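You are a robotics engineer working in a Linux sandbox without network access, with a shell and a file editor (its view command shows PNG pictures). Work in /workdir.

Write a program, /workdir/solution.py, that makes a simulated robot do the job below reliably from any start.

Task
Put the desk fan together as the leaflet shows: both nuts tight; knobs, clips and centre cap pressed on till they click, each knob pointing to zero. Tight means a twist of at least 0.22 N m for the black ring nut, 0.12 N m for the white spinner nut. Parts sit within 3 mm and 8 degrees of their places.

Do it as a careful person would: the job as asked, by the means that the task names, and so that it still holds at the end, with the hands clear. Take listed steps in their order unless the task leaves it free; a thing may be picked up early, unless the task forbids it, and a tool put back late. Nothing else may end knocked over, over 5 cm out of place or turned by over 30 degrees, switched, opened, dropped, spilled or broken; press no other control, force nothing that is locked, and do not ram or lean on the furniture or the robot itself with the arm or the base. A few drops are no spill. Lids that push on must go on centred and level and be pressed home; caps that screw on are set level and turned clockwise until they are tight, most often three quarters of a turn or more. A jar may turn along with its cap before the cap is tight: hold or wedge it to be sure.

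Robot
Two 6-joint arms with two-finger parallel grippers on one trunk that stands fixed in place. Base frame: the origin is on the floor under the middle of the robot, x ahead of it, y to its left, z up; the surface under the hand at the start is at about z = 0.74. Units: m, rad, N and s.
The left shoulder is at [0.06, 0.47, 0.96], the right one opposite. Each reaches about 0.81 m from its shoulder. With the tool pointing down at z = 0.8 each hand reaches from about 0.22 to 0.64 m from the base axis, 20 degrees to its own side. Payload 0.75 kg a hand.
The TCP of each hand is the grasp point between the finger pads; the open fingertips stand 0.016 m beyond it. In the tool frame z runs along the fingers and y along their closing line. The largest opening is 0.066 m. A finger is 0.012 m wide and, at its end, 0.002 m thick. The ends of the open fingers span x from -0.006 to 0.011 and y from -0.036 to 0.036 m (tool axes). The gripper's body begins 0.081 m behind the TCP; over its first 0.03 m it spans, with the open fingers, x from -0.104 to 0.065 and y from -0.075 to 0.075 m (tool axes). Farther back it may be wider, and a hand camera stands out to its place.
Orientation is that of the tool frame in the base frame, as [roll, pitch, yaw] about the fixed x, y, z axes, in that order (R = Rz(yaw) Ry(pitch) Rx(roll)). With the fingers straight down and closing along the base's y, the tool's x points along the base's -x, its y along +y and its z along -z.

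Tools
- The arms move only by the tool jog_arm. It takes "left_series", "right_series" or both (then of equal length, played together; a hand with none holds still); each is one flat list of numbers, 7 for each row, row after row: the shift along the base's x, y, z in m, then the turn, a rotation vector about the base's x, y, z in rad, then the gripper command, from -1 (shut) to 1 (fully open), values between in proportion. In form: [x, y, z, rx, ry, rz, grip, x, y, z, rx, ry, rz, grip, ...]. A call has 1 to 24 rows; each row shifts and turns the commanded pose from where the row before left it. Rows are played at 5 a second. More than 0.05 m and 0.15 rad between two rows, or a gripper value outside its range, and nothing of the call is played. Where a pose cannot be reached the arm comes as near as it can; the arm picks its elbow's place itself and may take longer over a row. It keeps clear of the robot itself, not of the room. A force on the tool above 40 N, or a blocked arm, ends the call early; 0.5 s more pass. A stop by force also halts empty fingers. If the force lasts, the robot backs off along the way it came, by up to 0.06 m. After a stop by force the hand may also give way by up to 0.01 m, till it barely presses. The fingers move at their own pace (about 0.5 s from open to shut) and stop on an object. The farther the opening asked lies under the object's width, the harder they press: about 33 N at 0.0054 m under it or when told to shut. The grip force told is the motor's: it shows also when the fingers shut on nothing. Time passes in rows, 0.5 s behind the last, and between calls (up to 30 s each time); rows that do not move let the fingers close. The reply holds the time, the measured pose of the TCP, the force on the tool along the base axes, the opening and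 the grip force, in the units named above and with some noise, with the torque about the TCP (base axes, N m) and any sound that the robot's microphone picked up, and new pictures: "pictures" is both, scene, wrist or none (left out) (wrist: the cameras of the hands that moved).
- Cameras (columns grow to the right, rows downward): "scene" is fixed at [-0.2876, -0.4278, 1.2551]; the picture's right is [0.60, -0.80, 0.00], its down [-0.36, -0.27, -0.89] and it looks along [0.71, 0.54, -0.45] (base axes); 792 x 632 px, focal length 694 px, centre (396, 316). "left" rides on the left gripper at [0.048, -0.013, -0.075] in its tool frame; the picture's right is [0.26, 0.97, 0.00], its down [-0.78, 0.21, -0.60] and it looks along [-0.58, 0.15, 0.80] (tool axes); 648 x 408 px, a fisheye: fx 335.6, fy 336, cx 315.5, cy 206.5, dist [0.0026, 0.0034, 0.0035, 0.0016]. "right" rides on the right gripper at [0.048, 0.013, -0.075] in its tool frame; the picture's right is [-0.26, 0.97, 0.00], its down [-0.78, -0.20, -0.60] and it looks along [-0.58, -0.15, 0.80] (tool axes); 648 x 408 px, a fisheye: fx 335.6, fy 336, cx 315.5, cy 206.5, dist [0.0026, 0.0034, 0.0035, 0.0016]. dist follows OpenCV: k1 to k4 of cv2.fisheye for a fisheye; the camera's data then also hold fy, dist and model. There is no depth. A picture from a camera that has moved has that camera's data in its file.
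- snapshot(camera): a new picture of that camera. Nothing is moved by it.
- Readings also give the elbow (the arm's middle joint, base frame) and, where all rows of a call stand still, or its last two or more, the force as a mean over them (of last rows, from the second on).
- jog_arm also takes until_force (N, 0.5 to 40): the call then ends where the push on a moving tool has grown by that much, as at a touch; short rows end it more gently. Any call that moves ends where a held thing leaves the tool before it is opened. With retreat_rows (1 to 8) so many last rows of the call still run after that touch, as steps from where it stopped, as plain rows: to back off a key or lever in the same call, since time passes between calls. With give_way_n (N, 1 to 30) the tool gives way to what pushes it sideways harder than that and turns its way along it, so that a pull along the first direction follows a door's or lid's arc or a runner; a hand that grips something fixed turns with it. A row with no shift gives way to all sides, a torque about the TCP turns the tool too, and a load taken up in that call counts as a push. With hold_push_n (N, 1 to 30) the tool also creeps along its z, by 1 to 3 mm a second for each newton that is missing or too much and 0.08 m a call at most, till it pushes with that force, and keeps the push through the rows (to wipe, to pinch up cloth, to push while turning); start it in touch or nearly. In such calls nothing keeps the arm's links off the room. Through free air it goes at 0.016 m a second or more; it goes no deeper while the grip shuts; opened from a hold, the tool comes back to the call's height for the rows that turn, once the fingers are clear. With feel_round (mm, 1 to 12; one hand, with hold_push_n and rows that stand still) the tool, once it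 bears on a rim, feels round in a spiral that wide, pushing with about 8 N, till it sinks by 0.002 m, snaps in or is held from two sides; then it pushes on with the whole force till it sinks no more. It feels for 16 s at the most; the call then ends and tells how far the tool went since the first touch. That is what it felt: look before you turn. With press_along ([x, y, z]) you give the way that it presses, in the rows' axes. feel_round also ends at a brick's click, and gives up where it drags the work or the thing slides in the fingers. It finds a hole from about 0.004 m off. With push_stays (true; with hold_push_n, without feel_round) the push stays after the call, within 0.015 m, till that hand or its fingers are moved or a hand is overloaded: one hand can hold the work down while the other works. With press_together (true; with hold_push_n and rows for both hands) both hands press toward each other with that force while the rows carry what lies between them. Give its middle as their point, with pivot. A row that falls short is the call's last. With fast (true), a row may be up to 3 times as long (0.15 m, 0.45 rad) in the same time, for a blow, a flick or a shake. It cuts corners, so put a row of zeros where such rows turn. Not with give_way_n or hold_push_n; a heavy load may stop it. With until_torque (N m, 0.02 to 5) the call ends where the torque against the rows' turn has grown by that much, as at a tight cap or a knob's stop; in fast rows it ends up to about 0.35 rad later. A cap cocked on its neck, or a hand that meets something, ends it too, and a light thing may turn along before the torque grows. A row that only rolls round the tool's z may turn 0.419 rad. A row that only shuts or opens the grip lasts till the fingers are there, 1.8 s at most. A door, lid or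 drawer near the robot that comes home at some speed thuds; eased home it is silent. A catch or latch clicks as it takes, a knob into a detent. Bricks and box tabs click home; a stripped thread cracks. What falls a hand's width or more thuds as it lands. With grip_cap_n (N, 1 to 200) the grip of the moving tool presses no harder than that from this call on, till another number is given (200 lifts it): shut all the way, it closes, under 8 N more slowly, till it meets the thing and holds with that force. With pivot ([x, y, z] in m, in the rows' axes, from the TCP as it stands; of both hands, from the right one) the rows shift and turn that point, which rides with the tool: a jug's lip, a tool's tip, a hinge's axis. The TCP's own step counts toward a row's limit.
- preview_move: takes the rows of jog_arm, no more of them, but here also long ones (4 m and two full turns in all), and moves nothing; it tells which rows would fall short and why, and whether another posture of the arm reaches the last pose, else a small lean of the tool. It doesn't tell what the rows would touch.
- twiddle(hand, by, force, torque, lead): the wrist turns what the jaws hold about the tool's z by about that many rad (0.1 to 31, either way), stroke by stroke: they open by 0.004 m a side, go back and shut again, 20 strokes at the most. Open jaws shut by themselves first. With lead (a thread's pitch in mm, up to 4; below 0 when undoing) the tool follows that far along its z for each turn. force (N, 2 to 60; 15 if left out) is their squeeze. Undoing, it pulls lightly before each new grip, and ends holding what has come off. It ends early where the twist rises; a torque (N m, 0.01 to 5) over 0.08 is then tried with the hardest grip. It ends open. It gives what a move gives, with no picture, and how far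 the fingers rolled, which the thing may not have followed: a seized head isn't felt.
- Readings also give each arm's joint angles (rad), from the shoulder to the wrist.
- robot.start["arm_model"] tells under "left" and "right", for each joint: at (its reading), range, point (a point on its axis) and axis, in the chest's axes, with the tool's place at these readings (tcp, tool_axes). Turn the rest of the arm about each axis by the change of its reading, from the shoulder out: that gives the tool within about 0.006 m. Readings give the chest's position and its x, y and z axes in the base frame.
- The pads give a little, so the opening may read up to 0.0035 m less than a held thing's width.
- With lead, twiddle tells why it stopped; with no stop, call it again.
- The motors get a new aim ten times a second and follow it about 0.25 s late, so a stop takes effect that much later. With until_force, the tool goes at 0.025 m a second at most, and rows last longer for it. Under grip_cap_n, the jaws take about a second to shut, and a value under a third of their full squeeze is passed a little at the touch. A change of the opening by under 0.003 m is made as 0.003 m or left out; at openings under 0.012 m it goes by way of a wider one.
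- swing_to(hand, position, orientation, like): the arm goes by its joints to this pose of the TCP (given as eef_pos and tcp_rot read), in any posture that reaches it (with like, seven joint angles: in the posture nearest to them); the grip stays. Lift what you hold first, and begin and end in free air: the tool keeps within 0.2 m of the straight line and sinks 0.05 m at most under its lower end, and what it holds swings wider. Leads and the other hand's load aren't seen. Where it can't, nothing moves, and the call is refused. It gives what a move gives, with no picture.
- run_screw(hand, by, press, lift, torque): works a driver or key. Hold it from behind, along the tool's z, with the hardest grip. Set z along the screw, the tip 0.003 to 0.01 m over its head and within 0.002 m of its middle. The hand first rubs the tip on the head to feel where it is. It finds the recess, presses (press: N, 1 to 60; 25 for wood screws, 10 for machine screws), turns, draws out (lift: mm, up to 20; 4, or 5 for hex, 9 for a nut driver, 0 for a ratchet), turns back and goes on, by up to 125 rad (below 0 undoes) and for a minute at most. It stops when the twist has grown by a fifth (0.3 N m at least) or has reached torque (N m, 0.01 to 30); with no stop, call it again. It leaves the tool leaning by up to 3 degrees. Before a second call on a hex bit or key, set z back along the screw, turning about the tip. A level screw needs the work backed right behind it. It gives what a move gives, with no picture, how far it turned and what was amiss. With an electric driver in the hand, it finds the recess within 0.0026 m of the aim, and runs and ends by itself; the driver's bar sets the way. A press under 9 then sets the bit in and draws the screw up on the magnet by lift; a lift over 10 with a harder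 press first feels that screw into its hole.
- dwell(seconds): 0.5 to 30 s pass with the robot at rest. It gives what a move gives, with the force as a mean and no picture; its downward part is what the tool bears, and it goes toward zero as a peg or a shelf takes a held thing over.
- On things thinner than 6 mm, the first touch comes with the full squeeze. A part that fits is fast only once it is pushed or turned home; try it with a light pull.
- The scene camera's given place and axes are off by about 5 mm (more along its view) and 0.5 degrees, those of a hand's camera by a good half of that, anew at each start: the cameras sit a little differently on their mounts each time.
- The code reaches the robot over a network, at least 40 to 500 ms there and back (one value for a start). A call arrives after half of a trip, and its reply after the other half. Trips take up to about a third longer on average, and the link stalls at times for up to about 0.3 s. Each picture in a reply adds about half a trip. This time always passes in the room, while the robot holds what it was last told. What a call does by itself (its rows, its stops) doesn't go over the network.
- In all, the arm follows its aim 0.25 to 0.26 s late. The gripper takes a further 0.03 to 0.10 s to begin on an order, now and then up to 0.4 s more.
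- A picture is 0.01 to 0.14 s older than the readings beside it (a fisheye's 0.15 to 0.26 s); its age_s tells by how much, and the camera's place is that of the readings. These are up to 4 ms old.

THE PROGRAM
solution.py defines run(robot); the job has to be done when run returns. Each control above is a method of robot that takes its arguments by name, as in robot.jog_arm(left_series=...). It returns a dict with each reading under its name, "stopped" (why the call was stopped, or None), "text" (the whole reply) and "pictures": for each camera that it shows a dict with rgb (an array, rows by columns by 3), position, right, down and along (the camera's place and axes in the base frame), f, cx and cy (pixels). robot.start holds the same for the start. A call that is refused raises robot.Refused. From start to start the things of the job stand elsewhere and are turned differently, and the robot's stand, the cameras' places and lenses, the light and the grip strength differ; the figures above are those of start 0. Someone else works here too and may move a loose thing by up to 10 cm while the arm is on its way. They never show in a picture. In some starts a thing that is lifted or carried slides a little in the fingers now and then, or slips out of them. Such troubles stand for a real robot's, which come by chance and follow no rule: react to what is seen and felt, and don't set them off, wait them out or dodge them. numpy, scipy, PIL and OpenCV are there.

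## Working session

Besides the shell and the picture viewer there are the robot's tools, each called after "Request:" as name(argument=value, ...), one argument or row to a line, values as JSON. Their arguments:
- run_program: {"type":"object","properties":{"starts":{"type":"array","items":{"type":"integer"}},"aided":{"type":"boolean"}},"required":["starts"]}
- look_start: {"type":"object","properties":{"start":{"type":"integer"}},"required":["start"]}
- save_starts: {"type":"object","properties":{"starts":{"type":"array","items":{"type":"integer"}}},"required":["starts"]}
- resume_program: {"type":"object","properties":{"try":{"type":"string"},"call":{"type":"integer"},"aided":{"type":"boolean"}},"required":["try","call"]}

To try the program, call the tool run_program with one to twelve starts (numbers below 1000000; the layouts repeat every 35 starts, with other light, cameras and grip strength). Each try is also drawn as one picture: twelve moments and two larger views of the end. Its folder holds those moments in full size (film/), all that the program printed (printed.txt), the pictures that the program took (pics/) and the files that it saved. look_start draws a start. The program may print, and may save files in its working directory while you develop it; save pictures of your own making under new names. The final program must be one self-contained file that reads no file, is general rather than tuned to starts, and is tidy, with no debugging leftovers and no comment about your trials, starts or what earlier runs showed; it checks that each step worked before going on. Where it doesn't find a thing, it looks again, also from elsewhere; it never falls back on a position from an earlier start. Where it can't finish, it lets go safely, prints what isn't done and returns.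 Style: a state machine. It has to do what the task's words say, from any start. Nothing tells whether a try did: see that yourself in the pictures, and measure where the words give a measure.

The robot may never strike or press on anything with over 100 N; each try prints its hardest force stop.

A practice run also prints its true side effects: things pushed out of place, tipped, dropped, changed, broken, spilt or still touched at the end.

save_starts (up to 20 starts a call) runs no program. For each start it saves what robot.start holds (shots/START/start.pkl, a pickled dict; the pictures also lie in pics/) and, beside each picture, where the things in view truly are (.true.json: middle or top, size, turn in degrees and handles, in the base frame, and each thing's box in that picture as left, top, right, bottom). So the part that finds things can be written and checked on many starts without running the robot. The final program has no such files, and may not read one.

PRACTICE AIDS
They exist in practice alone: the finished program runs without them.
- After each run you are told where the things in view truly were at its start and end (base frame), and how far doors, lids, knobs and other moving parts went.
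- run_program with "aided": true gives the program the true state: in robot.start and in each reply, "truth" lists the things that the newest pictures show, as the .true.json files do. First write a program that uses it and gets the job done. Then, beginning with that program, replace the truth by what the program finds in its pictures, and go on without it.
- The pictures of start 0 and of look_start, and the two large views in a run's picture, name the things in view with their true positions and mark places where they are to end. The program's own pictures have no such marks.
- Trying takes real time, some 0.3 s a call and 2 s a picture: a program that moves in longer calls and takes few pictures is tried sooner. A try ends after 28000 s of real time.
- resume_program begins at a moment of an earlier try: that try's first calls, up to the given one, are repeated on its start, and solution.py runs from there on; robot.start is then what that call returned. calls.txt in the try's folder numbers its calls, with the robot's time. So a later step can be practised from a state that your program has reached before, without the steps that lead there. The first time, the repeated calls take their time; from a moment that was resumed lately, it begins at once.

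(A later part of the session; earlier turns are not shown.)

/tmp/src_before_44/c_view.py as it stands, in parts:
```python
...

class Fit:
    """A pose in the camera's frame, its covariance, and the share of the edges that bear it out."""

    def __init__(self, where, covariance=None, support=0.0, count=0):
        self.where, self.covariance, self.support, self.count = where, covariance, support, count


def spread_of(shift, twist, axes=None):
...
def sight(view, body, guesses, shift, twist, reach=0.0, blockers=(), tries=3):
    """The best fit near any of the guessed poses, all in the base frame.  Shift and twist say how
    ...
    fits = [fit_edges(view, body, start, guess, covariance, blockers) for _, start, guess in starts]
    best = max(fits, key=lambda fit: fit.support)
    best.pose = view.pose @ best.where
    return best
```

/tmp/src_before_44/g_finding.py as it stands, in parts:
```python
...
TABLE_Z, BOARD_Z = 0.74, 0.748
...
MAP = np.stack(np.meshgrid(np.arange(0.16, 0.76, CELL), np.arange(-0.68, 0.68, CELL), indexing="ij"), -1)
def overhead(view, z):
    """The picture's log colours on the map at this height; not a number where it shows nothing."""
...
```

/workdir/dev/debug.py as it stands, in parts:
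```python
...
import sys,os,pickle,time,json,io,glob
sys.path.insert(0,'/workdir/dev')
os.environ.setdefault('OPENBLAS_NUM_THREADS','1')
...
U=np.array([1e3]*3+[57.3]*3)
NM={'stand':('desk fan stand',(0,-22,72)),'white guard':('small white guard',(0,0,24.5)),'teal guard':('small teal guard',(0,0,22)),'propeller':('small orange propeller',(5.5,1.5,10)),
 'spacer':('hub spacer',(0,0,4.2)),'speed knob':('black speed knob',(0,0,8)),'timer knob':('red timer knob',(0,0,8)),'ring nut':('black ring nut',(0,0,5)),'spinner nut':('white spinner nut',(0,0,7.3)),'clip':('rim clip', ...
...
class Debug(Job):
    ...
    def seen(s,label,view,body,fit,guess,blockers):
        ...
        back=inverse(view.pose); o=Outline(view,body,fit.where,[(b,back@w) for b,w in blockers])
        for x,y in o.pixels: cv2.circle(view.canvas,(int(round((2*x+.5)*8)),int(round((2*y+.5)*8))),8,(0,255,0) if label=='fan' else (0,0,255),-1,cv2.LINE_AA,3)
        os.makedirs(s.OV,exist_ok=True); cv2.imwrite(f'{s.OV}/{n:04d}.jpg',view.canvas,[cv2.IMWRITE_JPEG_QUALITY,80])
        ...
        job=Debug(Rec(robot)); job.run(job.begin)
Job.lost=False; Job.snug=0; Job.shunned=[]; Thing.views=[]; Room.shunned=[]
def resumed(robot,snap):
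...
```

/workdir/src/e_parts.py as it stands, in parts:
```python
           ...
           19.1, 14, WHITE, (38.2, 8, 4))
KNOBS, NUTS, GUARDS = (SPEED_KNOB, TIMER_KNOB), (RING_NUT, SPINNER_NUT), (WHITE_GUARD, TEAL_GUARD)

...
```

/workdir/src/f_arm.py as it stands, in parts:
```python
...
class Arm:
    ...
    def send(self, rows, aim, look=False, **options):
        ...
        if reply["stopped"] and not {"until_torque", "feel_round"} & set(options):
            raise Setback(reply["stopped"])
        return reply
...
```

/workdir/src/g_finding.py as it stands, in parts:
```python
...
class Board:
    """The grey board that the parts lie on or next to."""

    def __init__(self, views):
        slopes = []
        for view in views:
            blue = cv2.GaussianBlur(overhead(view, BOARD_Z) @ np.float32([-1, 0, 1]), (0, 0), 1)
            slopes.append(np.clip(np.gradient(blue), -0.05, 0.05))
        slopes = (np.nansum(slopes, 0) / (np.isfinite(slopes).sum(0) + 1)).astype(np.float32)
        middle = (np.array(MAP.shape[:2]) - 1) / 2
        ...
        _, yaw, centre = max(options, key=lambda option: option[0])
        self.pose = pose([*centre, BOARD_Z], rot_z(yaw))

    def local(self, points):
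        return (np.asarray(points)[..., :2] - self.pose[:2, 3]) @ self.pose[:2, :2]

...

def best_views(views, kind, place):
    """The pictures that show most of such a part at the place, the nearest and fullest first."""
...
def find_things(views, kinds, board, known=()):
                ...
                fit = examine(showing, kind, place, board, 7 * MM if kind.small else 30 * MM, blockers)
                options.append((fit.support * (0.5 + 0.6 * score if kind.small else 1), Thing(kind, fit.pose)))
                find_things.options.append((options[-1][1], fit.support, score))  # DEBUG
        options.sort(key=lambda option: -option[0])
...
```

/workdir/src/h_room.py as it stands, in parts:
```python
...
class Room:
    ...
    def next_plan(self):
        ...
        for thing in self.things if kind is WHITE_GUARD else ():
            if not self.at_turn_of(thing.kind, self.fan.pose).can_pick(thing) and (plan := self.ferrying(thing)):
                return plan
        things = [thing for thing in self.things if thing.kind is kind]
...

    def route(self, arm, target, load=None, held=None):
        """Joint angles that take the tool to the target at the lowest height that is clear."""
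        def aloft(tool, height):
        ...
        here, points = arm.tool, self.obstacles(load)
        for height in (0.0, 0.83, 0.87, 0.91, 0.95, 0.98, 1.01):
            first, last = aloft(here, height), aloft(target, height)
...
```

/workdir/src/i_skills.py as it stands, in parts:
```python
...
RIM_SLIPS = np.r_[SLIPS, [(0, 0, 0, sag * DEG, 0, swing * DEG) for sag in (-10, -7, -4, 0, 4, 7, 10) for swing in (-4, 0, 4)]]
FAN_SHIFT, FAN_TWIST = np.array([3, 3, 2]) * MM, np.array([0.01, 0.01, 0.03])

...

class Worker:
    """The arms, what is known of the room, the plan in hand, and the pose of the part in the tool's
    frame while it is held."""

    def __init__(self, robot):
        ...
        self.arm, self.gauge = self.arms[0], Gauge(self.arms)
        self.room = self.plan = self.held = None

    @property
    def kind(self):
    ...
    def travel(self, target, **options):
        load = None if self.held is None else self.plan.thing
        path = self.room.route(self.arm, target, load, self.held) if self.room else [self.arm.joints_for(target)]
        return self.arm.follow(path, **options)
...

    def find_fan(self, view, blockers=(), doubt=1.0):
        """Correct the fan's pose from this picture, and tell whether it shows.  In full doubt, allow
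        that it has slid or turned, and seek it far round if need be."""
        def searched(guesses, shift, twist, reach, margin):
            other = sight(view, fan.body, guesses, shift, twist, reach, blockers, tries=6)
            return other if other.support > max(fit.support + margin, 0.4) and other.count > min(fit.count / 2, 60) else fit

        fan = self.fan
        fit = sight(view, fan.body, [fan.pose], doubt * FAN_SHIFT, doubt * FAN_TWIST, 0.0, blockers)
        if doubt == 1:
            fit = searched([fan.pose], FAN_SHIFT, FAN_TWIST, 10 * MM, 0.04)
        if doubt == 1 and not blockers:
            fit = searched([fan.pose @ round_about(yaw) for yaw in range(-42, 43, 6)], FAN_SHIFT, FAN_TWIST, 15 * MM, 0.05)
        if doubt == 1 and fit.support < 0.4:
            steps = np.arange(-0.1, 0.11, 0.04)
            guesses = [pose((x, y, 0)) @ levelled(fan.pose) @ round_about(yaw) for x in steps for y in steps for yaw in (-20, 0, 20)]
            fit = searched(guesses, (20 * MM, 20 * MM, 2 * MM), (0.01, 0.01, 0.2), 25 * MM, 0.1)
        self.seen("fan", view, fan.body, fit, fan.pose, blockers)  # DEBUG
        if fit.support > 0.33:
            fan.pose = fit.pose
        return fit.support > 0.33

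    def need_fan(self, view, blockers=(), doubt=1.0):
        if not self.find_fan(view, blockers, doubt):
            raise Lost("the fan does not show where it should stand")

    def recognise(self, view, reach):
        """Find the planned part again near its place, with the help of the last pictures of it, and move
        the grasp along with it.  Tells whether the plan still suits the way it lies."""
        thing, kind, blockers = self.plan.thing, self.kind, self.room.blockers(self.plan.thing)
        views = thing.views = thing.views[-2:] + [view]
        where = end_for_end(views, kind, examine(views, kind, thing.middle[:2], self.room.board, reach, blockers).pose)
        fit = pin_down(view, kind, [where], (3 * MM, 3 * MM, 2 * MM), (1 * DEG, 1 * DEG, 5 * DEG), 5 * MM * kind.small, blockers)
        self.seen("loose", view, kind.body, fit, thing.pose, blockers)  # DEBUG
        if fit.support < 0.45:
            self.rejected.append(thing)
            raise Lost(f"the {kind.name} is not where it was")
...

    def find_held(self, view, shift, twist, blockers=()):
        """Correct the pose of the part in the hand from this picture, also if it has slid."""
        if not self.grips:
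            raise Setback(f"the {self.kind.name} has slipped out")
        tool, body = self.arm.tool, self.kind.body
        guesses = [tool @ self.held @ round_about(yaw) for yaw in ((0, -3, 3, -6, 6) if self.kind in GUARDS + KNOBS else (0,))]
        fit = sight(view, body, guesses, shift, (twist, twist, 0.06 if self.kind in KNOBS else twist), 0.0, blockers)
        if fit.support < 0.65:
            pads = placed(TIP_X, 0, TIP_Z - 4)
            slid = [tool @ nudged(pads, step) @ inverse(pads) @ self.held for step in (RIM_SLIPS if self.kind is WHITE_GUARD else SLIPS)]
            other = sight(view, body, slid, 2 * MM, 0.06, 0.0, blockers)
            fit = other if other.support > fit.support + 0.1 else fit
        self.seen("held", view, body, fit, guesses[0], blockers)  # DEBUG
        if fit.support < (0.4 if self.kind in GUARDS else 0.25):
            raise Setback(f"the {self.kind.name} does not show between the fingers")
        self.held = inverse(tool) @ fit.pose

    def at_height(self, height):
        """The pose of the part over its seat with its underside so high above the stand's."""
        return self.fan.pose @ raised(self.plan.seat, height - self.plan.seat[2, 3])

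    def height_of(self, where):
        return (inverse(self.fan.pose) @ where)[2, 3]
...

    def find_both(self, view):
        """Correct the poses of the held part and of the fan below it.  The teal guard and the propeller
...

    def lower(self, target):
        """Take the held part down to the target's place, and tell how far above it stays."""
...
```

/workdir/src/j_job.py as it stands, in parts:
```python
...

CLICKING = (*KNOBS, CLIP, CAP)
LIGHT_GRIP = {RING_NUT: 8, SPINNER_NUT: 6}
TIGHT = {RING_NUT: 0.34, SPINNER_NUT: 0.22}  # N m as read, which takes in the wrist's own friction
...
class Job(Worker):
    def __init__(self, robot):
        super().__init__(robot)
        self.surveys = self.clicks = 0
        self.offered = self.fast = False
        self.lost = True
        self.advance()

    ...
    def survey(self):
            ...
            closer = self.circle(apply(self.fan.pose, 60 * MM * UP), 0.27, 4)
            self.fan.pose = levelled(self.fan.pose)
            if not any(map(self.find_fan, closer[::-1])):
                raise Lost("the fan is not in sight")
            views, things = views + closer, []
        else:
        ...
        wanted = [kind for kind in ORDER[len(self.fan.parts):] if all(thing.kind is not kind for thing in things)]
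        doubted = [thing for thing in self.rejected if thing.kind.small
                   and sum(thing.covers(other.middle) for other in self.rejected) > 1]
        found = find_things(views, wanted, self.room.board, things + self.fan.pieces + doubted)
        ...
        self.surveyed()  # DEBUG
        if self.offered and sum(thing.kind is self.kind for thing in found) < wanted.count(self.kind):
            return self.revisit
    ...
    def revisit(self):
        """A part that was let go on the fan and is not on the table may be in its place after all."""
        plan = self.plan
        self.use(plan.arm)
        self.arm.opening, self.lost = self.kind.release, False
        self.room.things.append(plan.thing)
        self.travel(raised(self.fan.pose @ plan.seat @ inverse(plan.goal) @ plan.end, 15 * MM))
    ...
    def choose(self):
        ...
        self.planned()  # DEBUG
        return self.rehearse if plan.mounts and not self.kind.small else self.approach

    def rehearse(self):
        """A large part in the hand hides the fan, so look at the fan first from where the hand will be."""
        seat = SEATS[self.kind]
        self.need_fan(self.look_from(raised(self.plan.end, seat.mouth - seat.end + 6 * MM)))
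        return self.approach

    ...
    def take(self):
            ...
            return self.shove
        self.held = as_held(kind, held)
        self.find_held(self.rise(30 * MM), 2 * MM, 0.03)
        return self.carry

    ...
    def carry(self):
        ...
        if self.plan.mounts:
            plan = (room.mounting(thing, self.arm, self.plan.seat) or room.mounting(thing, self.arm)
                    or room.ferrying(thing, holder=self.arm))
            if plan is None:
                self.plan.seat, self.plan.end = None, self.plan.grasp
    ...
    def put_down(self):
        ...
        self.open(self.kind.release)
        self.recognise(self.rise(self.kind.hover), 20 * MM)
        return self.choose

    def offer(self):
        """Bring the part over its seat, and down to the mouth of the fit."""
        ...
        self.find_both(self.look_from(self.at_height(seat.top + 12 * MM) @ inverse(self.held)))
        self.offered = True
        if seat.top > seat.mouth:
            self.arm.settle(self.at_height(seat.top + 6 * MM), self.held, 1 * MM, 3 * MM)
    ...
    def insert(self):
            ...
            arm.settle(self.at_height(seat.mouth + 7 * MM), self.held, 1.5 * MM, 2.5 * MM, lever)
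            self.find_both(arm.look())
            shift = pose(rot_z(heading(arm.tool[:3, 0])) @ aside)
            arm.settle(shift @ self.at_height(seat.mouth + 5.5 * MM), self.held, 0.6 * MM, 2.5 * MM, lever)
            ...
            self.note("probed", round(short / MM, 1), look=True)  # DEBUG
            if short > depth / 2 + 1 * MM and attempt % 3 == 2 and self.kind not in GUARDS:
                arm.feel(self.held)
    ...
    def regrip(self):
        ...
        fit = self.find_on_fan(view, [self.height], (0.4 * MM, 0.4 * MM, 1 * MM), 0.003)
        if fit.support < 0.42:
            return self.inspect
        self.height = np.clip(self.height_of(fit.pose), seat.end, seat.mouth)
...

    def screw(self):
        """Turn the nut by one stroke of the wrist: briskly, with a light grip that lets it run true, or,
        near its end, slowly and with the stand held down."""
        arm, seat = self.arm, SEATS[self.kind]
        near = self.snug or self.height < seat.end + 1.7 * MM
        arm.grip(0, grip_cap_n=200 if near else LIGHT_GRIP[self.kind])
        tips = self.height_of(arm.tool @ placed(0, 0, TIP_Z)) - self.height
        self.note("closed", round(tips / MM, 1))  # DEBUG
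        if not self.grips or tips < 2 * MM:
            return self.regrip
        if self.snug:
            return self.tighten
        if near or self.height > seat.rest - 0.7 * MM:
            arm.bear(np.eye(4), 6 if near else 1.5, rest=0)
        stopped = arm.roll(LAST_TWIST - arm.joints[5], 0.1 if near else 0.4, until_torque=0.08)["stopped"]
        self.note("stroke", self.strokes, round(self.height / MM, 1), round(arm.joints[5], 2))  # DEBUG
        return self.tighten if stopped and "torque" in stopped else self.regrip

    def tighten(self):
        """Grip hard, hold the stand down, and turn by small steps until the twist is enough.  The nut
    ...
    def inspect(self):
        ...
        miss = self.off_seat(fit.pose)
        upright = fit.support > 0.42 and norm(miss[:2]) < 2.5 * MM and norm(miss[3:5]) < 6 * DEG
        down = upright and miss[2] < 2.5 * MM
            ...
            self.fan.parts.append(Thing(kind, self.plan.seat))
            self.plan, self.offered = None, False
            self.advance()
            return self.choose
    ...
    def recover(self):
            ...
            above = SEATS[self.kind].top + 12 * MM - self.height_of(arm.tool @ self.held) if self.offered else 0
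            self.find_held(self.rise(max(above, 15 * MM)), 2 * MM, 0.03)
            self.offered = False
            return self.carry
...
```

```bash
cd /workdir && cat > dev/t_loose.py <<'E'
import sys,glob,re,numpy as np
D={}
for f in sum((glob.glob('/workdir/runs/%s_*/log.txt'%p) for p in sys.argv[1:]),[]):
    k=st=None
    for l in open(f):
        if 'PLAN' in l: k=l.split()[1]
        if '== ' in l: st=l.split()[2]
        m=re.search(r'(loose|held) sup ([\d.]+)/(\d+)',l)
        if m and (m.group(1)=='loose' or st=='take'): D.setdefault((m.group(1),k),[]).append(float(m.group(2)))
for k,v in sorted(D.items()): print(k,len(v),np.sort(v)[:12])
E
python dev/t_loose.py 045 039; grep -n 'loose sup 0.[3-6]' runs/045*/log.txt | cut -c6-200 | head -30
```

```text
('held', 'centre') 6 [0.59 0.6  0.6  0.67 0.74 0.8 ]
('held', 'clip') 50 [0.24 0.54 0.56 0.58 0.67 0.69 0.7  0.74 0.76 0.79 0.83 0.83]
('held', 'propeller') 17 [0.39 0.6  0.61 0.63 0.66 0.66 0.68 0.68 0.69 0.69 0.69 0.7 ]
('held', 'ring') 18 [0.74 0.75 0.75 0.75 0.76 0.77 0.78 0.8  0.81 0.81 0.81 0.81]
('held', 'spacer') 20 [0.53 0.59 0.62 0.64 0.65 0.65 0.65 0.66 0.68 0.69 0.69 0.72]
('held', 'speed') 27 [0.66 0.72 0.74 0.74 0.76 0.77 0.78 0.79 0.81 0.81 0.82 0.82]
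('held', 'spinner') 14 [0.53 0.62 0.66 0.67 0.7  0.71 0.71 0.71 0.76 0.77 0.79 0.79]
('held', 'teal') 8 [0.5  0.56 0.69 0.71 0.71 0.72 0.74 0.78]
('held', 'timer') 22 [0.66 0.79 0.79 0.8  0.8  0.8  0.81 0.81 0.81 0.82 0.82 0.83]
('held', 'white') 16 [0.72 0.79 0.82 0.83 0.83 0.83 0.84 0.84 0.85 0.85 0.85 0.85]
('loose', 'centre') 19 [0.69 0.78 0.79 0.8  0.8  0.81 0.81 0.82 0.82 0.84 0.85 0.86]
('loose', 'clip') 184 [0.01 0.02 0.29 0.36 0.37 0.37 0.38 0.39 0.39 0.41 0.42 0.47]
('loose', 'propeller') 43 [0.14 0.14 0.14 0.19 0.22 0.25 0.34 0.72 0.74 0.77 0.77 0.78]
('loose', 'ring') 38 [0.7  0.71 0.72 0.73 0.74 0.75 0.75 0.76 0.76 0.77 0.78 0.79]
('loose', 'spacer') 46 [0.05 0.59 0.61 0.76 0.77 0.78 0.79 0.8  0.8  0.81 0.81 0.81]
('loose', 'speed') 67 [0.01 0.71 0.76 0.77 0.78 0.78 0.8  0.8  0.81 0.82 0.83 0.83]
('loose', 'spinner') 60 [0.   0.   0.17 0.39 0.39 0.48 0.53 0.68 0.69 0.69 0.69 0.71]
('loose', 'stand') 156 [0.6  0.6  0.61 0.61 0.61 0.62 0.62 0.62 0.62 0.62 0.62 0.62]
('loose', 'teal') 16 [0.64 0.67 0.69 0.69 0.7  0.7  0.71 0.71 0.72 0.73 0.73 0.73]
('loose', 'timer') 54 [0.01 0.05 0.8  0.8  0.8  0.8  0.8  0.82 0.83 0.83 0.84 0.84]
('loose', 'white') 32 [0.8  0.81 0.82 0.82 0.84 0.84 0.84 0.85 0.85 0.85 0.85 0.86]
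045_start100/log.txt:19:[43]   loose sup 0.66/238 d [-0.4  0.3  0.1  0.1  0.2 -0. ] at [469.7  22.8 747.9] yaw 101 tilt 0 TRUE [490.  27. 820.] yaw 101.0 tilt 0
045_start100/log.txt:27:[64]   loose sup 0.65/451 d [-1.6  1.7  1.  -0.5  0.1  0.1] at [354.3  -0.1 749. ] yaw 99 tilt 1 TRUE [376.   2. 820.] yaw 99.0 tilt 0
045_start100/log.txt:28:[65]   loose sup 0.66/449 d [ 0.6 -0.2 -0.5 -0.1 -0.1 -0. ] at [354.9  -0.4 748.6] yaw 99 tilt 1 TRUE [376.   2. 820.] yaw 99.0 tilt 0
045_start100/log.txt:32:[90]   loose sup 0.65/456 d [ 6.3 -2.1  0.9  0.3 -0.1  1.3] at [366.   -1.8 748.9] yaw -89 tilt 0 TRUE [341.  -5. 820.] yaw -89.0 tilt 0
045_start100/log.txt:286:[475]   loose sup 0.69/68 d [-0.  -1.5  0.6  0.   0.1  0. ] at [403.1 416.7 748.2] yaw 0 tilt 0 TRUE [402. 415. 755.] yaw -46.0 tilt 0
045_start100/log.txt:366:[612]   loose sup 0.69/102 d [-1.1  0.2 -0.4 -0.1  0.7 90.1] at [ 557.  -240.1  747.3] yaw 84 tilt 0 TRUE [ 553. -244.  770.] yaw 174.0 tilt 0
045_start100/log.txt:578:[877]   loose sup 0.67/60 d [   3.1   -4.6   -4.4 -112.8   81.6  -32.2] at [ 383.7 -161.   752.7] yaw 147 tilt 90 TRUE [ 372. -160.  754.] yaw 56.0 tilt 87
045_start100/log.txt:582:[879]   loose sup 0.68/62 d [-6.5  5.2 -4.5 51.9 73.4 -4.3] at [ 377.2 -155.8  748.2] yaw 0 tilt 0 TRUE [ 372. -160.  754.] yaw 56.0 tilt 87
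045_start100/log.txt:587:[881]   loose sup 0.57/62 d [ 2.5 -2.8 -3.   0.3 -0.4 -4. ] at [ 380.1 -158.3  745.1] yaw -0 tilt 0 TRUE [ 372. -160.  754.] yaw 56.0 tilt 87
045_start100/log.txt:609:[958]   loose sup 0.56/62 d [   8.9   -3.2   -0.6   -4.5 -179.9   -0. ] at [545.1 583.3 745.9] yaw -2 tilt 90 TRUE [413.  93. 883.] yaw 86.0 tilt 0
045_start100/log.txt:613:[959]   loose sup 0.48/62 d [ -3.8   3.4   1.8 176.   -4.    0.1] at [541.2 586.7 747.7] yaw -1 tilt 90 TRUE [413.  93. 883.] yaw 86.0 tilt 0
045_start100/log.txt:614:[960]   loose sup 0.66/62 d [ -7.2  -9.9  -1.6  -3.5   2.8 -89.8] at [534.  576.8 746.2] yaw 90 tilt 91 TRUE [413.  93. 883.] yaw 86.0 tilt 0
045_start100/log.txt:618:[961]   loose sup 0.54/62 d [   2.3   15.9    0.8 -179.6   -1.7   -6.2] at [536.3 592.6 746.9] yaw 91 tilt 90 TRUE [413.  93. 883.] yaw 86.0 tilt 0
045_start100/log.txt:622:[962]   loose sup 0.56/62 d [  1.7  -4.2  -0.2  -5.5 161.9  -0.8] at [538.  588.5 746.7] yaw 92 tilt 90 TRUE [413.  93. 883.] yaw 86.0 tilt 0
045_start100/log.txt:623:[963]   loose sup 0.67/62 d [ -0.3  -0.4   0.7  -3.8 162.   -0.5] at [537.7 588.1 747.4] yaw 90 tilt 90 TRUE [413.  93. 883.] yaw 86.0 tilt 0
045_start100/log.txt:640:[1006]   loose sup 0.39/62 d [  6.2  14.5  -5.6  59.8 -74.6 -60. ] at [ 249.5 -266.3  740.6] yaw 0 tilt 0 TRUE [ 316. -145.  754.] yaw 137.0 tilt 180
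045_start100/log.txt:649:[1039]   loose sup 0.47/62 d [  2.7   0.5  -5.9   3.  -89.9  -3. ] at [537.9 544.7 740.6] yaw -0 tilt 0 TRUE [413.  93. 883.] yaw 86.0 tilt 0
045_start100/log.txt:653:[1040]   loose sup 0.48/62 d [-0.4 -0.  -0.5  0.2  0.  -4. ] at [537.5 544.7 740.1] yaw -0 tilt 0 TRUE [413.  93. 883.] yaw 86.0 tilt 0
045_start100/log.txt:654:[1041]   loose sup 0.37/62 d [-0.7 -0.2  0.   0.  -0.  -4. ] at [536.8 544.5 740.1] yaw -0 tilt 0 TRUE [413.  93. 883.] yaw 86.0 tilt 0
045_start100/log.txt:663:[1071]   loose sup 0.39/62 d [  2.3  -2.9   0.   -0.3   0.3 -82.6] at [ 243.5 -242.6  746. ] yaw -0 tilt 90 TRUE [ 316. -145.  754.] yaw 137.0 tilt 180
045_start100/log.txt:672:[1103]   loose sup 0.54/62 d [ 1.8 -7.6  0.4  0.3 -0.1  0. ] at [ 326.1 -146.   748.4] yaw 0 tilt 0 TRUE [329. -53. 883.] yaw -99.0 tilt 0
045_start100/log.txt:673:[1104]   loose sup 0.36/62 d [ -3.9   0.1   5.3 -48.6  80.3  48.5] at [ 322.1 -145.9  753.7] yaw 62 tilt 90 TRUE [ 316. -145.  754.] yaw 137.0 tilt 180
045_start101/log.txt:28:[57]   loose sup 0.65/415 d [ 0.2 -0.4 -0.4  0.1 -0.3 -0. ] at [535.    6.8 747.6] yaw -8 tilt 0 TRUE [535. -10. 820.] yaw -7.0 tilt 0
045_start101/log.txt:29:[58]   loose sup 0.67/148 d [-0.3  0.4  0.4 -0.   0.2 -0.1] at [534.8   7.2 748. ] yaw -8 tilt 0 TRUE [535. -10. 820.] yaw -7.0 tilt 0
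045_start101/log.txt:33:[82]   loose sup 0.67/168 d [ 0.3  0.3 -0.2  0.1 -0.1  1.6] at [354.3 -14.4 747.8] yaw -6 tilt 0 TRUE [356. -33. 820.] yaw -6.0 tilt 0
045_start101/log.txt:42:[115]   loose sup 0.66/387 d [ 0.2 -0.9  0.5 -0.1 -0.   3.4] at [356.4 -14.2 748.5] yaw -82 tilt 0 TRUE [337. -14. 820.] yaw -82.0 tilt 0
045_start101/log.txt:267:[459]   loose sup 0.68/68 d [-0.4 -1.4 -0.7  1.1 -0.  19.3] at [304.9 135.5 748.9] yaw 0 tilt 1 TRUE [306. 140. 755.] yaw -12.0 tilt 0
045_start101/log.txt:443:[742]   loose sup 0.61/62 d [-0.4  1.  -0.5  0.5  0.1  0. ] at [540.1 438.  739.6] yaw 0 tilt 1 TRUE [339. -78. 754.] yaw 2.0 tilt 180
045_start101/log.txt:444:[743]   loose sup 0.50/62 d [-0.1 -0.6  0.3 -0.5  0.1  0. ] at [540.  437.5 740. ] yaw 0 tilt 0 TRUE [339. -78. 754.] yaw 2.0 tilt 180
045_start102/log.txt:19:[44]   loose sup 0.64/138 d [-0.3  0.4  0.3 -0.   0.1  0.1] at [578.9  85.8 748.2] yaw -99 tilt 0 TRUE [561.  91. 820.] yaw -99.0 tilt 0
```

```bash
cd /workdir && python dev/t_sup.py 045 | cut -c1-200; grep -n -A1 '== rehearse' runs/045*/log.txt | grep 'fan sup' | cut -c6-140 | awk 'NR%3==0'
```

```text
('centr', 'inspect', 'fan')      2 [0.58 0.59 0.65 0.72] [148 148 148 149]
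('centr', 'inspect', 'on fan')   2 [0.85 0.86 0.88 0.9 ] [145 145 145 146]
('centr', 'offer', 'fan')        24 [0.   0.47 0.62 0.89] [  0  39  90 165]
('centr', 'offer', 'held')       24 [0.62 0.64 0.69 0.76] [153 153 154 155]
('clip ', 'inspect', 'fan')      27 [0.35 0.45 0.65 0.79] [ 16  27 108 169]
('clip ', 'inspect', 'on fan')   27 [0.15 0.38 0.69 0.92] [23 33 41 62]
('clip ', 'offer', 'fan')        146 [0.11 0.48 0.67 0.88] [  8  39  82 173]
('clip ', 'offer', 'held')       153 [0.2  0.32 0.72 0.97] [23 24 28 46]
('prope', 'inspect', 'fan')      8 [0.8  0.8  0.82 0.85] [187 196 211 241]
('prope', 'inspect', 'on fan')   8 [0.4  0.62 0.78 0.81] [132 136 147 155]
('prope', 'offer', 'fan')        24 [0.63 0.68 0.78 0.86] [ 69  84 103 142]
('prope', 'offer', 'held')       24 [0.37 0.47 0.69 0.73] [174 175 185 190]
('prope', 'rehearse', 'fan')     9 [0.41 0.64 0.74 0.78] [497 501 530 555]
('ring ', 'catch_thread', 'fan') 60 [0.66 0.71 0.76 0.81] [204 212 229 279]
('ring ', 'catch_thread', 'on fan') 60 [0.63 0.7  0.76 0.86] [ 92  94 108 128]
('ring ', 'inspect', 'fan')      8 [0.69 0.7  0.74 0.76] [247 249 260 289]
('ring ', 'inspect', 'on fan')   8 [0.85 0.86 0.9  0.9 ] [81 90 95 97]
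('ring ', 'offer', 'fan')        33 [0.74 0.76 0.78 0.84] [183 197 230 294]
('ring ', 'offer', 'held')       33 [0.74 0.77 0.81 0.85] [ 97  97 103 111]
('space', 'inspect', 'fan')      8 [0.72 0.72 0.74 0.79] [360 366 388 412]
('space', 'inspect', 'on fan')   8 [0.65 0.73 0.8  0.89] [50 52 56 57]
('space', 'offer', 'fan')        30 [0.74 0.75 0.76 0.8 ] [298 314 364 412]
('space', 'offer', 'held')       30 [0.52 0.6  0.72 0.86] [ 96  97 103 113]
('speed', 'inspect', 'fan')      11 [0.66 0.67 0.68 0.81] [280 288 317 366]
('speed', 'inspect', 'on fan')   11 [0.8  0.83 0.85 0.89] [ 81  81  82 106]
('speed', 'offer', 'fan')        24 [0.56 0.61 0.65 0.72] [236 242 272 308]
('speed', 'offer', 'held')       24 [0.72 0.75 0.79 0.84] [75 76 78 88]
('spinn', 'catch_thread', 'fan') 45 [0.45 0.77 0.81 0.85] [136 142 175 223]
('spinn', 'catch_thread', 'on fan') 45 [0.27 0.77 0.81 0.89] [46 68 68 68]
('spinn', 'inspect', 'fan')      15 [0.73 0.74 0.78 0.88] [147 153 173 230]
('spinn', 'inspect', 'on fan')   15 [0.77 0.79 0.86 0.91] [46 54 68 68]
('spinn', 'offer', 'fan')        27 [0.78 0.8  0.85 0.91] [129 136 160 231]
('spinn', 'offer', 'held')       27 [0.73 0.77 0.84 0.88] [35 36 39 44]
('teal ', 'inspect', 'fan')      7 [0.47 0.49 0.53 0.9 ] [22 22 33 56]
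('teal ', 'inspect', 'on fan')   7 [0.52 0.58 0.67 0.74] [73 75 81 95]
('teal ', 'offer', 'fan')        24 [0.23 0.33 0.48 0.63] [ 47  67 120 178]
('teal ', 'offer', 'held')       24 [0.61 0.66 0.72 0.76] [ 69  73  87 114]
('teal ', 'rehearse', 'fan')     7 [0.7  0.74 0.8  0.83] [228 228 240 323]
('timer', 'inspect', 'fan')      9 [0.58 0.6  0.68 0.77] [295 312 389 421]
('timer', 'inspect', 'on fan')   9 [0.77 0.78 0.8  0.9 ] [ 80  80  93 106]
('timer', 'offer', 'fan')        36 [0.51 0.56 0.62 0.72] [222 255 325 379]
('timer', 'offer', 'held')       36 [0.62 0.69 0.75 0.83] [76 77 78 80]
('white', 'inspect', 'fan')      8 [0.58 0.59 0.62 0.66] [125 209 330 454]
('white', 'inspect', 'on fan')   8 [0.75 0.76 0.78 0.85] [142 159 224 294]
('white', 'offer', 'fan')        27 [0.45 0.49 0.65 0.73] [ 53 185 385 428]
('white', 'offer', 'held')       27 [0.67 0.73 0.8  0.85] [161 177 206 248]
('white', 'rehearse', 'fan')     8 [0.7  0.7  0.74 0.8 ] [242 321 453 609]
045_start100/log.txt-363-[610]   fan sup 0.76/239 d [ 0.8 -2.3 -0.4 -0.8  0.4 30. ]  
045_start101/log.txt-334-[573]   fan sup 0.80/229 d [ 0.7  0.4  0.1  0.2  0.4 36. ]  
045_start102/log.txt-345-[561]   fan sup 0.82/323 d [-1.5 -2.3  0.5 -0.5  0.3 -0.4]  
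045_start103/log.txt-381-[552]   fan sup 0.76/303 d [ 0.9 -0.6  0.3 -0.4  0.4 -0.2]  
045_start104/log.txt-328-[520]   fan sup 0.70/240 d [ 0.6 -1.5  0.7 -0.5  0.6 36.2]  
045_start105/log.txt-274-[490]   fan sup 0.41/497 d [-0.1 -0.1  0.1  0.3 -0.1  0. ]  
045_start106/log.txt-349-[504]   fan sup 0.83/292 d [-2.  -0.6  0.1  0.1  0.4  0.4]  
045_start107/log.txt-334-[510]   fan sup 0.82/228 d [ 0.3  0.  -1.4 -0.1  0.1 24. ]  
```

```bash
cd /workdir && python - <<'E'
import sys; sys.path.insert(0,'dev')
from ed import *
sub('src/c_view.py','''        self.where, self.covariance, self.support, self.count = where, covariance, support, count
''','''        self.where, self.covariance, self.support, self.count = where, covariance, support, count
        self.merit = (support - CHANCE) * count
''')
sub('src/c_view.py','''class Fit:
''','''CHANCE = 0.3  # the support that an outline may get from edges which are not its own


class Fit:
''')
sub('src/c_view.py','best = max(fits, key=lambda fit: fit.support)\n    best.pose','best = max(fits, key=lambda fit: fit.merit)\n    best.pose')
E
python dev/build.py lib; cat > dev/t_turn.py <<'E'
import sys; sys.path.insert(0,'/workdir/dev')
import debug,re,glob
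from debug import *
for run in sorted(glob.glob('/workdir/runs/045_*')):
    L=open(run+'/log.txt').read()
    m=re.search(r'PLAN teal guard.*MOUNT.*\n\[(\d+)\] == rehearse.*\n\[(\d+)\]',L)
    if not m: continue
    job,state,r=snapshot(run,int(m.group(1))); n=int(m.group(2)); rep=r.reply(n); job.link.latest=rep; view=job.arm.view(rep); fan=job.fan
    ty=r.T['white guard'][0]['yaw']; wg=[p for p in fan.parts if p.kind is WHITE_GUARD][0]
    fan.pose=sight(view,fan.body,[fan.pose],FAN_SHIFT,FAN_TWIST,.01).pose
    for name,body,bl in (('all',fan.body,()),('tabs',Body(WHITE_GUARD.body.solids[2:]).moved(wg.pose),[(fan.body,fan.pose)])):
        t0=time.time(); fits=[sight(view,body,[fan.pose@round_about(y)],.5*MM,(.004,.004,.03),0,bl) for y in range(-44,45,4)]
        b=max(fits,key=lambda f:f.merit)
        print(run[-3:],name,'err %.1f sup %.2f/%d'%(wrap(yaw_of(b.pose@wg.pose)/DEG-ty,90),b.support,b.count),[int(f.merit) for f in fits],'%.1f'%(time.time()-t0))
E
python dev/t_turn.py
```

```text
100 all err -0.6 sup 0.81/264 [95, 91, 89, 85, 85, 83, 82, 85, 86, 86, 87, 98, 110, 133, 110, 108, 109, 107, 110, 110, 103, 96, 94] 1.7
100 tabs err -0.5 sup 0.84/23 [-14, -17, -18, -21, -21, -22, -22, -22, -22, -18, -13, 0, 0, 12, -2, -4, -3, -5, 0, 0, -8, -13, -14] 0.6
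101 all err -0.0 sup 0.80/298 [105, 108, 101, 98, 89, 84, 83, 85, 83, 87, 96, 110, 150, 104, 99, 92, 102, 108, 113, 112, 113, 110, 106] 1.7
101 tabs err 0.0 sup 0.81/44 [-6, -7, -7, -10, -19, -21, -22, -23, -23, -15, -12, 0, 22, -2, -11, -15, -11, -3, 0, 0, 0, 0, -4] 0.6
102 all err -0.1 sup 0.82/323 [116, 117, 118, 112, 114, 112, 115, 112, 108, 109, 119, 166, 118, 112, 114, 119, 122, 118, 121, 120, 123, 119, 114] 1.8
102 tabs err -0.1 sup 0.00/0 [-10, -7, -6, -11, -10, -11, -9, -14, -15, -14, -6, 0, -6, -10, -11, -5, -4, -7, -7, -5, -2, -6, -12] 0.7
103 all err -0.5 sup 0.76/303 [101, 103, 104, 103, 106, 106, 101, 104, 101, 108, 113, 140, 117, 117, 111, 110, 112, 111, 109, 108, 108, 111, 108] 1.7
103 tabs err 3.7 sup 0.37/34 [-12, -13, -13, -14, -11, -13, -15, -14, -14, -8, -3, 0, 2, 1, -3, -5, -4, -5, -7, -10, -6, -3, -10] 0.7
104 all err -0.8 sup 0.69/313 [86, 86, 86, 85, 87, 83, 85, 79, 79, 85, 84, 86, 123, 89, 87, 87, 87, 90, 93, 93, 96, 93, 88] 1.7
104 tabs err -0.7 sup 0.72/55 [-5, -6, -6, -9, -7, -8, -10, -12, -14, -7, -1, 0, 23, -4, -5, -7, -7, -6, -3, 0, 0, 0, -4] 0.6
106 all err 1.1 sup 0.83/292 [110, 105, 101, 98, 100, 98, 99, 99, 102, 104, 115, 153, 118, 114, 117, 122, 124, 121, 123, 120, 118, 114, 116] 1.7
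106 tabs err 1.1 sup 0.00/0 [-11, -18, -21, -23, -23, -23, -23, -21, -21, -16, -5, 0, -4, -7, -4, 0, 0, 0, 0, 0, -4, -6, -8] 0.5
107 all err 0.2 sup 0.78/271 [100, 93, 93, 91, 90, 92, 93, 92, 96, 95, 99, 108, 130, 114, 112, 115, 115, 116, 114, 110, 109, 109, 104] 1.7
107 tabs err 0.2 sup 0.69/31 [-14, -21, -22, -22, -23, -23, -23, -21, -20, -15, -9, 0, 12, -1, -2, 0, 0, 0, 0, -4, -6, -7, -11] 0.6
```

```bash
cd /workdir && cp -r src /tmp/src_045 && python - <<'E'
import sys; sys.path.insert(0,'dev')
from ed import *
I='src/i_skills.py'; J='src/j_job.py'; H='src/h_room.py'; G='src/g_finding.py'; P='src/e_parts.py'; F='src/f_arm.py'
between(I,'    def find_fan(','    def recognise(','''    def find_fan(self, view, blockers=(), doubt=1.0):
        """Correct the fan's pose from this picture; in full doubt, allow that it has slid a little.
        Tells whether the picture bears the pose out, as far as it can show the fan."""
        fan = self.fan
        fit = sight(view, fan.body, [fan.pose], doubt * FAN_SHIFT, doubt * FAN_TWIST, 0.0, blockers)
        if doubt == 1 and fit.count > FEW_POINTS:
            slid = sight(view, fan.body, [fan.pose], FAN_SHIFT, FAN_TWIST, 10 * MM, blockers)
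            fit = slid if slid.support > fit.support + 0.04 and slid.merit > fit.merit else fit
        self.seen("fan", view, fan.body, fit, fan.pose, blockers)  # DEBUG
        if fit.support > SHOWS:
            fan.pose = fit.pose
        return fit.support > SHOWS or fit.count <= FEW_POINTS

    def need_fan(self, view, blockers=(), doubt=1.0):
        if not self.find_fan(view, blockers, doubt):
            raise Lost("the fan does not show where it should stand")

    def find_turn(self, view, where):
        """The fit of the fan at about this place.  Only the guards' tabs show its turn, so all turns are tried."""
        fit = sight(view, self.fan.body, [where @ round_about(yaw) for yaw in range(-44, 45, 4)], FAN_SHIFT, FAN_TWIST)
        self.seen("turn", view, self.fan.body, fit, self.fan.pose, ())  # DEBUG
        return fit

    def seek_fan(self, views):
        """Find the fan with a guard on it, although it may have been shoved by some way."""
        steps = np.arange(-0.1, 0.11, 0.04)
        guesses = [pose((x, y, 0)) @ levelled(self.fan.pose) for x in steps for y in steps]
        for view in views:
            rough = sight(view, self.fan.body, guesses, (20 * MM, 20 * MM, 2 * MM), FAN_TWIST, 25 * MM, tries=12)
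            fit = self.find_turn(view, rough.pose)
            if fit.support > 0.55 and fit.count > 100:
                self.fan.pose = fit.pose
                return
        raise Lost("the fan is not in sight")

''')
sub(I,'''FAN_SHIFT, FAN_TWIST =''','''SHOWS, FEW_POINTS = 0.42, 30  # the least support for an outline, and the count of points that tells little
FAN_SHIFT, FAN_TWIST =''')
between(I,'    def find_held(','    def at_height(','''    def find_held(self, view, shift, twist, blockers=()):
        """Correct the pose of the part in the hand from this picture, also if it has slid.  Tells whether it shows."""
        if not self.grips:
            raise Setback(f"the {self.kind.name} has slipped out")
        tool, body = self.arm.tool, self.kind.body
        guesses = [tool @ self.held @ round_about(yaw) for yaw in ((0, -3, 3, -6, 6) if self.kind in GUARDS + KNOBS else (0,))]
        fit = sight(view, body, guesses, shift, (twist, twist, 0.06 if self.kind in KNOBS else twist), 0.0, blockers)
        if fit.support < 0.65:
            pads = placed(TIP_X, 0, TIP_Z - 4)
            slid = [tool @ nudged(pads, step) @ inverse(pads) @ self.held for step in (RIM_SLIPS if self.kind is WHITE_GUARD else SLIPS)]
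            other = sight(view, body, slid, 2 * MM, 0.06, 0.0, blockers)
            fit = other if other.support > max(fit.support + 0.1, 0.55) else fit
        self.seen("held", view, body, fit, guesses[0], blockers)  # DEBUG
        if fit.support > 0.35:
            self.held = inverse(tool) @ fit.pose
        return fit.support > 0.35

    def need_held(self, view, shift, twist, blockers=()):
        if not self.find_held(view, shift, twist, blockers):
            raise Setback(f"the {self.kind.name} does not show between the fingers")

''')
between(I,'    def find_both(','    def lower(','''    def find_both(self, view, shaded=False):
        """Correct the poses of the held part and of the fan below it.  Down in its own shadow the part
        need not show.  The teal guard and the propeller hide too much of the fan to tell much about it."""
        (self.find_held if shaded else self.need_held)(view, 1.2 * MM, 0.02, [(NECK_AND_SHAFT, self.fan.pose)])
        hiding = [(self.kind.cover, self.arm.tool @ self.held)]
        if self.kind is TEAL_GUARD:
            self.find_fan(view, hiding, 0.1)
        elif self.kind is not PROPELLER or not self.find_fan(view, hiding, 0.2):
            self.need_fan(view, hiding)

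    def find_on_fan(self, view, heights, shift, twist):
        """The fit of the part that has been let go over its seat, at about one of these heights."""
        self.find_fan(view, [(self.kind.cover, self.at_height(heights[0]))])
        blockers, guesses = [(self.fan.body, self.fan.pose)], list(map(self.at_height, heights))
        if self.kind is PROPELLER:
            guesses += spun(guesses[0], PROPELLER, 5)
        fit = sight(view, self.kind.body, guesses, shift, twist, 0.0, blockers)
        self.seen("on fan", view, self.kind.body, fit, self.at_height(SEATS[self.kind].end), blockers)  # DEBUG
        return fit

''')
sub(I,'''        self.room = self.plan = self.held = None
''','''        self.room = self.plan = self.held = None
        self.lost = True
''')
sub(I,'''class Worker:
    """The arms, what is known of the room, the plan in hand, and the pose of the part in the tool's
    frame while it is held."""''','''class Worker:
    """The arms, what is known of the room, the plan in hand, and the pose of the part in the tool's
    frame while it is held.  It is lost while the room needs looking over."""''')
sub(I,'''self.room.route(self.arm, target, load, self.held) if''','''self.room.route(self.arm, target, load, self.held, self.lost) if''')
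sub(H,'''    def route(self, arm, target, load=None, held=None):
        """Joint angles that take the tool to the target at the lowest height that is clear."""''','''    def route(self, arm, target, load, held, wary):
        """Joint angles that take the tool to the target at the lowest height that is clear, or warily high."""''')
sub(H,'for height in (0.0, 0.83, 0.87, 0.91, 0.95, 0.98, 1.01):','for height in (1.0,) if wary else (0.0, 0.83, 0.87, 0.91, 0.95, 0.98, 1.01):')
sub(H,'''            if not self.at_turn_of(thing.kind, self.fan.pose).can_pick(thing) and (plan := self.ferrying(thing)):
                return plan''','''            overhung = thing.kind.small and norm(thing.middle[:2] - self.fan.pose[:2, 3]) < 0.112 + thing.kind.radius
            if (overhung or not self.at_turn_of(thing.kind, self.fan.pose).can_pick(thing)) and (plan := self.ferrying(thing)):
                return plan''')
sub(F,'''            raise Setback(reply["stopped"])''','''            raise Lost(reply["stopped"])''')
# job
sub(J,'''        self.surveys = self.clicks = 0
        self.offered = self.fast = False
        self.lost = True
''','''        self.offered = self.fast = False
        self.unsure = None  # the plan of a part that may be on the fan
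''')
sub(J,'''            self.fan.pose = levelled(self.fan.pose)
            if not any(map(self.find_fan, closer[::-1])):
                raise Lost("the fan is not in sight")
''','''            self.seek_fan(closer[::-1])
''')
sub(J,'''        doubted = [thing for thing in self.rejected if thing.kind.small
                   and sum(thing.covers(other.middle) for other in self.rejected) > 1]''','''        doubted = [thing for thing in self.rejected if sum(thing.covers(other.middle) for other in self.rejected) > 1]''')
sub(J,'''        if self.offered and sum(thing.kind is self.kind for thing in found) < wanted.count(self.kind):''','''        if self.unsure and sum(thing.kind is self.fan.due for thing in things + found) < ORDER[len(self.fan.parts):].count(self.fan.due):''')
sub(J,'''        plan = self.plan
        self.use(plan.arm)
        self.arm.opening, self.lost = self.kind.release, False
''','''        plan = self.plan = self.unsure
        self.use(plan.arm)
        self.arm.opening, self.offered, self.lost = self.kind.release, True, False
''')
sub(J,'''return self.rehearse if plan.mounts and not self.kind.small else self.approach''','''return self.rehearse if plan.mounts and self.kind in HIDING else self.approach''')
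sub(J,'''CLICKING = (*KNOBS, CLIP, CAP)
''','''CLICKING, HIDING = (*KNOBS, CLIP, CAP), (*GUARDS, PROPELLER, CAP)
''')
sub(J,'''        """A large part in the hand hides the fan, so look at the fan first from where the hand will be."""
        seat = SEATS[self.kind]
        self.need_fan(self.look_from(raised(self.plan.end, seat.mouth - seat.end + 6 * MM)))
''','''        """The part will hide the fan, so look at the fan first from where the hand will be."""
        seat = SEATS[self.kind]
        view = self.look_from(raised(self.plan.end, seat.mouth - seat.end + 6 * MM))
        self.need_fan(view)
        if self.kind is TEAL_GUARD:
            self.fan.pose = self.find_turn(view, self.fan.pose).pose
''')
sub(J,'''        self.held = as_held(kind, held)
        self.find_held(self.rise(30 * MM), 2 * MM, 0.03)
''','''        self.held, self.unsure = as_held(kind, held), None if kind is self.fan.due else self.unsure
        self.need_held(self.rise(30 * MM), 2 * MM, 0.03)
''')
sub(J,'''            plan = (room.mounting(thing, self.arm, self.plan.seat) or room.mounting(thing, self.arm)
                    or room.ferrying(thing, holder=self.arm))
            if plan is None:''','''            plan = None if self.lost else room.mounting(thing, self.arm, self.plan.seat) or room.mounting(thing, self.arm)
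            plan = plan or room.ferrying(thing, holder=self.arm)
            if plan is None:''')
sub(J,'''        self.recognise(self.rise(self.kind.hover), 20 * MM)
        return self.choose

    def offer''','''        self.unsure = None if self.kind is self.fan.due else self.unsure
        self.recognise(self.rise(self.kind.hover), 20 * MM)
        return self.survey if self.lost else self.choose

    def offer''')
sub(J,'''        self.offered = True
        if seat.top''','''        self.offered, self.unsure = True, self.plan
        if seat.top''')
sub(J,'''and attempt % 3 == 2 and self.kind not in GUARDS:''','''and attempt % 3 == 2 and self.kind in KNOBS:''')
sub(J,'''            self.find_both(arm.look())
            miss = self.off_seat''','''            self.find_both(arm.look(), shaded=True)
            miss = self.off_seat''')
sub(J,'''        if fit.support < 0.42:
            return self.inspect''','''        if fit.support < SHOWS:
            return self.inspect''')
sub(J,'upright = fit.support > 0.42 and','upright = fit.support > SHOWS and')
between(J,'    def screw(','    def tighten(','''    def screw(self):
        """Turn the nut by one stroke of the wrist: with a light grip that lets it run true until its
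        thread has caught, and from then on slowly and with the stand held down."""
        arm = self.arm
        caught = self.snug or self.height < SEATS[self.kind].rest - 0.7 * MM
        arm.grip(0, grip_cap_n=200 if caught else LIGHT_GRIP[self.kind])
        tips = self.height_of(arm.tool @ placed(0, 0, TIP_Z)) - self.height
        self.note("closed", round(tips / MM, 1))  # DEBUG
        if not self.grips or tips < 2 * MM:
            return self.regrip
        if self.snug:
            return self.tighten
        arm.bear(np.eye(4), 6 if caught else 1.5, rest=0)
        stopped = arm.roll(LAST_TWIST - arm.joints[5], 0.1 if caught else 0.4, until_torque=0.08)["stopped"]
        self.note("stroke", self.strokes, round(self.height / MM, 1), round(arm.joints[5], 2))  # DEBUG
        return self.tighten if stopped and "torque" in stopped else self.regrip

''')
sub(J,'''            self.plan, self.offered = None, False
''','''            self.plan, self.unsure, self.offered = None, None, False
''')
sub(J,'''            self.find_held(self.rise(max(above, 15 * MM)), 2 * MM, 0.03)
''','''            self.lost |= not self.find_held(self.rise(max(above, 15 * MM)), 2 * MM, 0.03)
''')
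# colour
sub(G,'''        slopes = []
        for view in views:
            blue = cv2.GaussianBlur(overhead(view, BOARD_Z) @ np.float32([-1, 0, 1]), (0, 0), 1)
            slopes.append(np.clip(np.gradient(blue), -0.05, 0.05))
''','''        slopes, samples = [], {}
        for view in views:
            logs = overhead(view, BOARD_Z)
            slopes.append(np.clip(np.gradient(cv2.GaussianBlur(logs @ np.float32([-1, 0, 1]), (0, 0), 1)), -0.05, 0.05))
            samples.setdefault(view.arm, []).append(logs[::4, ::4].copy())
''')
sub(G,'''        self.pose = pose([*centre, BOARD_Z], rot_z(yaw))
''','''        self.pose = pose([*centre, BOARD_Z], rot_z(yaw))
        inner = self.inset(MAP[::4, ::4]) > 20 * MM
        self.tones = {arm: np.nanmedian(np.array(logs)[:, inner], (0, 1)) for arm, logs in samples.items()}
''')
sub(G,'''"""The grey board that the parts lie on or next to."""''','''"""The grey board that the parts lie on or next to, and its log colour in each hand's camera."""''')
sub(G,'''def best_views(''','''def colour_fits(views, thing, board):
    """Whether a small part, taken against the board's grey, has the colour of its kind."""
    middle = UP * thing.kind.height / 2
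    points = apply(thing.pose, middle + 0.7 * (thing.kind.skin - middle))
    logs = [np.log(view.colours(view.project(apply(inverse(view.pose), points))) + 12) - board.tones[view.arm] for view in views]
    red, green, blue = np.median(logs, (0, 1))
    return norm((np.array([green, red - green, blue - green]) - thing.kind.tint.colour) / (0.4, 0.17, 0.3)) < 2


def best_views(''')
sub(G,'thing.kind.tint.colour','COLOURS[thing.kind]')
sub(P,'''KNOBS, NUTS, GUARDS =''','''# The log colours of the small parts against grey: lightness, redness and blueness.
COLOURS = {**dict.fromkeys((SPEED_KNOB, RING_NUT, CLIP), (-0.95, 0.06, -0.04)), **dict.fromkeys((SPINNER_NUT, CAP), (0.35, 0, -0.03)),
           TIMER_KNOB: (-0.65, 0.85, -0.13), SPACER: (0, 0.14, -0.75)}
KNOBS, NUTS, GUARDS =''')
sub(G,'''                options.append((fit.support * (0.5 + 0.6 * score if kind.small else 1), Thing(kind, fit.pose)))
''','''                thing = Thing(kind, fit.pose)
                options.append((fit.support * ((0.5 + 0.6 * score) * colour_fits(showing, thing, board) if kind.small else 1), thing))
''')
E
sed -i 's/^Job.lost=False;/Job.unsure=None; Job.lost=False;/' dev/debug.py; sed -i "s/(0,255,0) if label=='fan'/(0,255,0) if label in('fan','turn')/" dev/debug.py
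python dev/build.py lib; cd dev; (OPENBLAS_NUM_THREADS=1 python t_find.py 0 > /tmp/f0.txt 2>&1 &); OPENBLAS_NUM_THREADS=1 python t_find.py 1 2>&1 | cut -c1-170; sleep 5; cut -c1-170 /tmp/f0.txt
```

```text
_start2 found 14 t 20
    TAKEN propeller [619.6 240.7 751.4] score 0.31 sup 0.89 err [-3.3 -2.4 -5.6  1.1] tilt 12 11
    TAKEN clip [ 307.8 -546.7  754.1] score 0.7 sup 0.85 err [-4.2  3.3  8.1  0. ] tilt 0 0
_start7 found 14 t 12
start14 found 14 t 13
    left  spinner nut [405.2 291.5 755.1] score 0.76 sup 0.72 err [-2.8  1.5  0.1  0. ] tilt 0 0
    TAKEN spinner nut [615.  245.7 759.9] score 0.69 sup 0.9 err [207.  -44.3   4.9   0. ] tilt 90 0
    MISSING spinner nut [0.408, 0.29, 0.755] 0
start22 found 14 t 22
    TAKEN ring nut [606.2 441.7 748.9] score 0.92 sup 0.93 err [13.2 -2.3 -3.1  0. ] tilt 20 21
start30 found 14 t 10
    TAKEN clip [657.8 -85.9 746.3] score 0.83 sup 0.86 err [4.8 4.1 0.3 0. ] tilt 90 180
start33 found 14 t 20
    TAKEN spinner nut [443.2 159.2 755.2] score 0.68 sup 0.81 err [  9.2 -17.8   0.2   0. ] tilt 0 0
```

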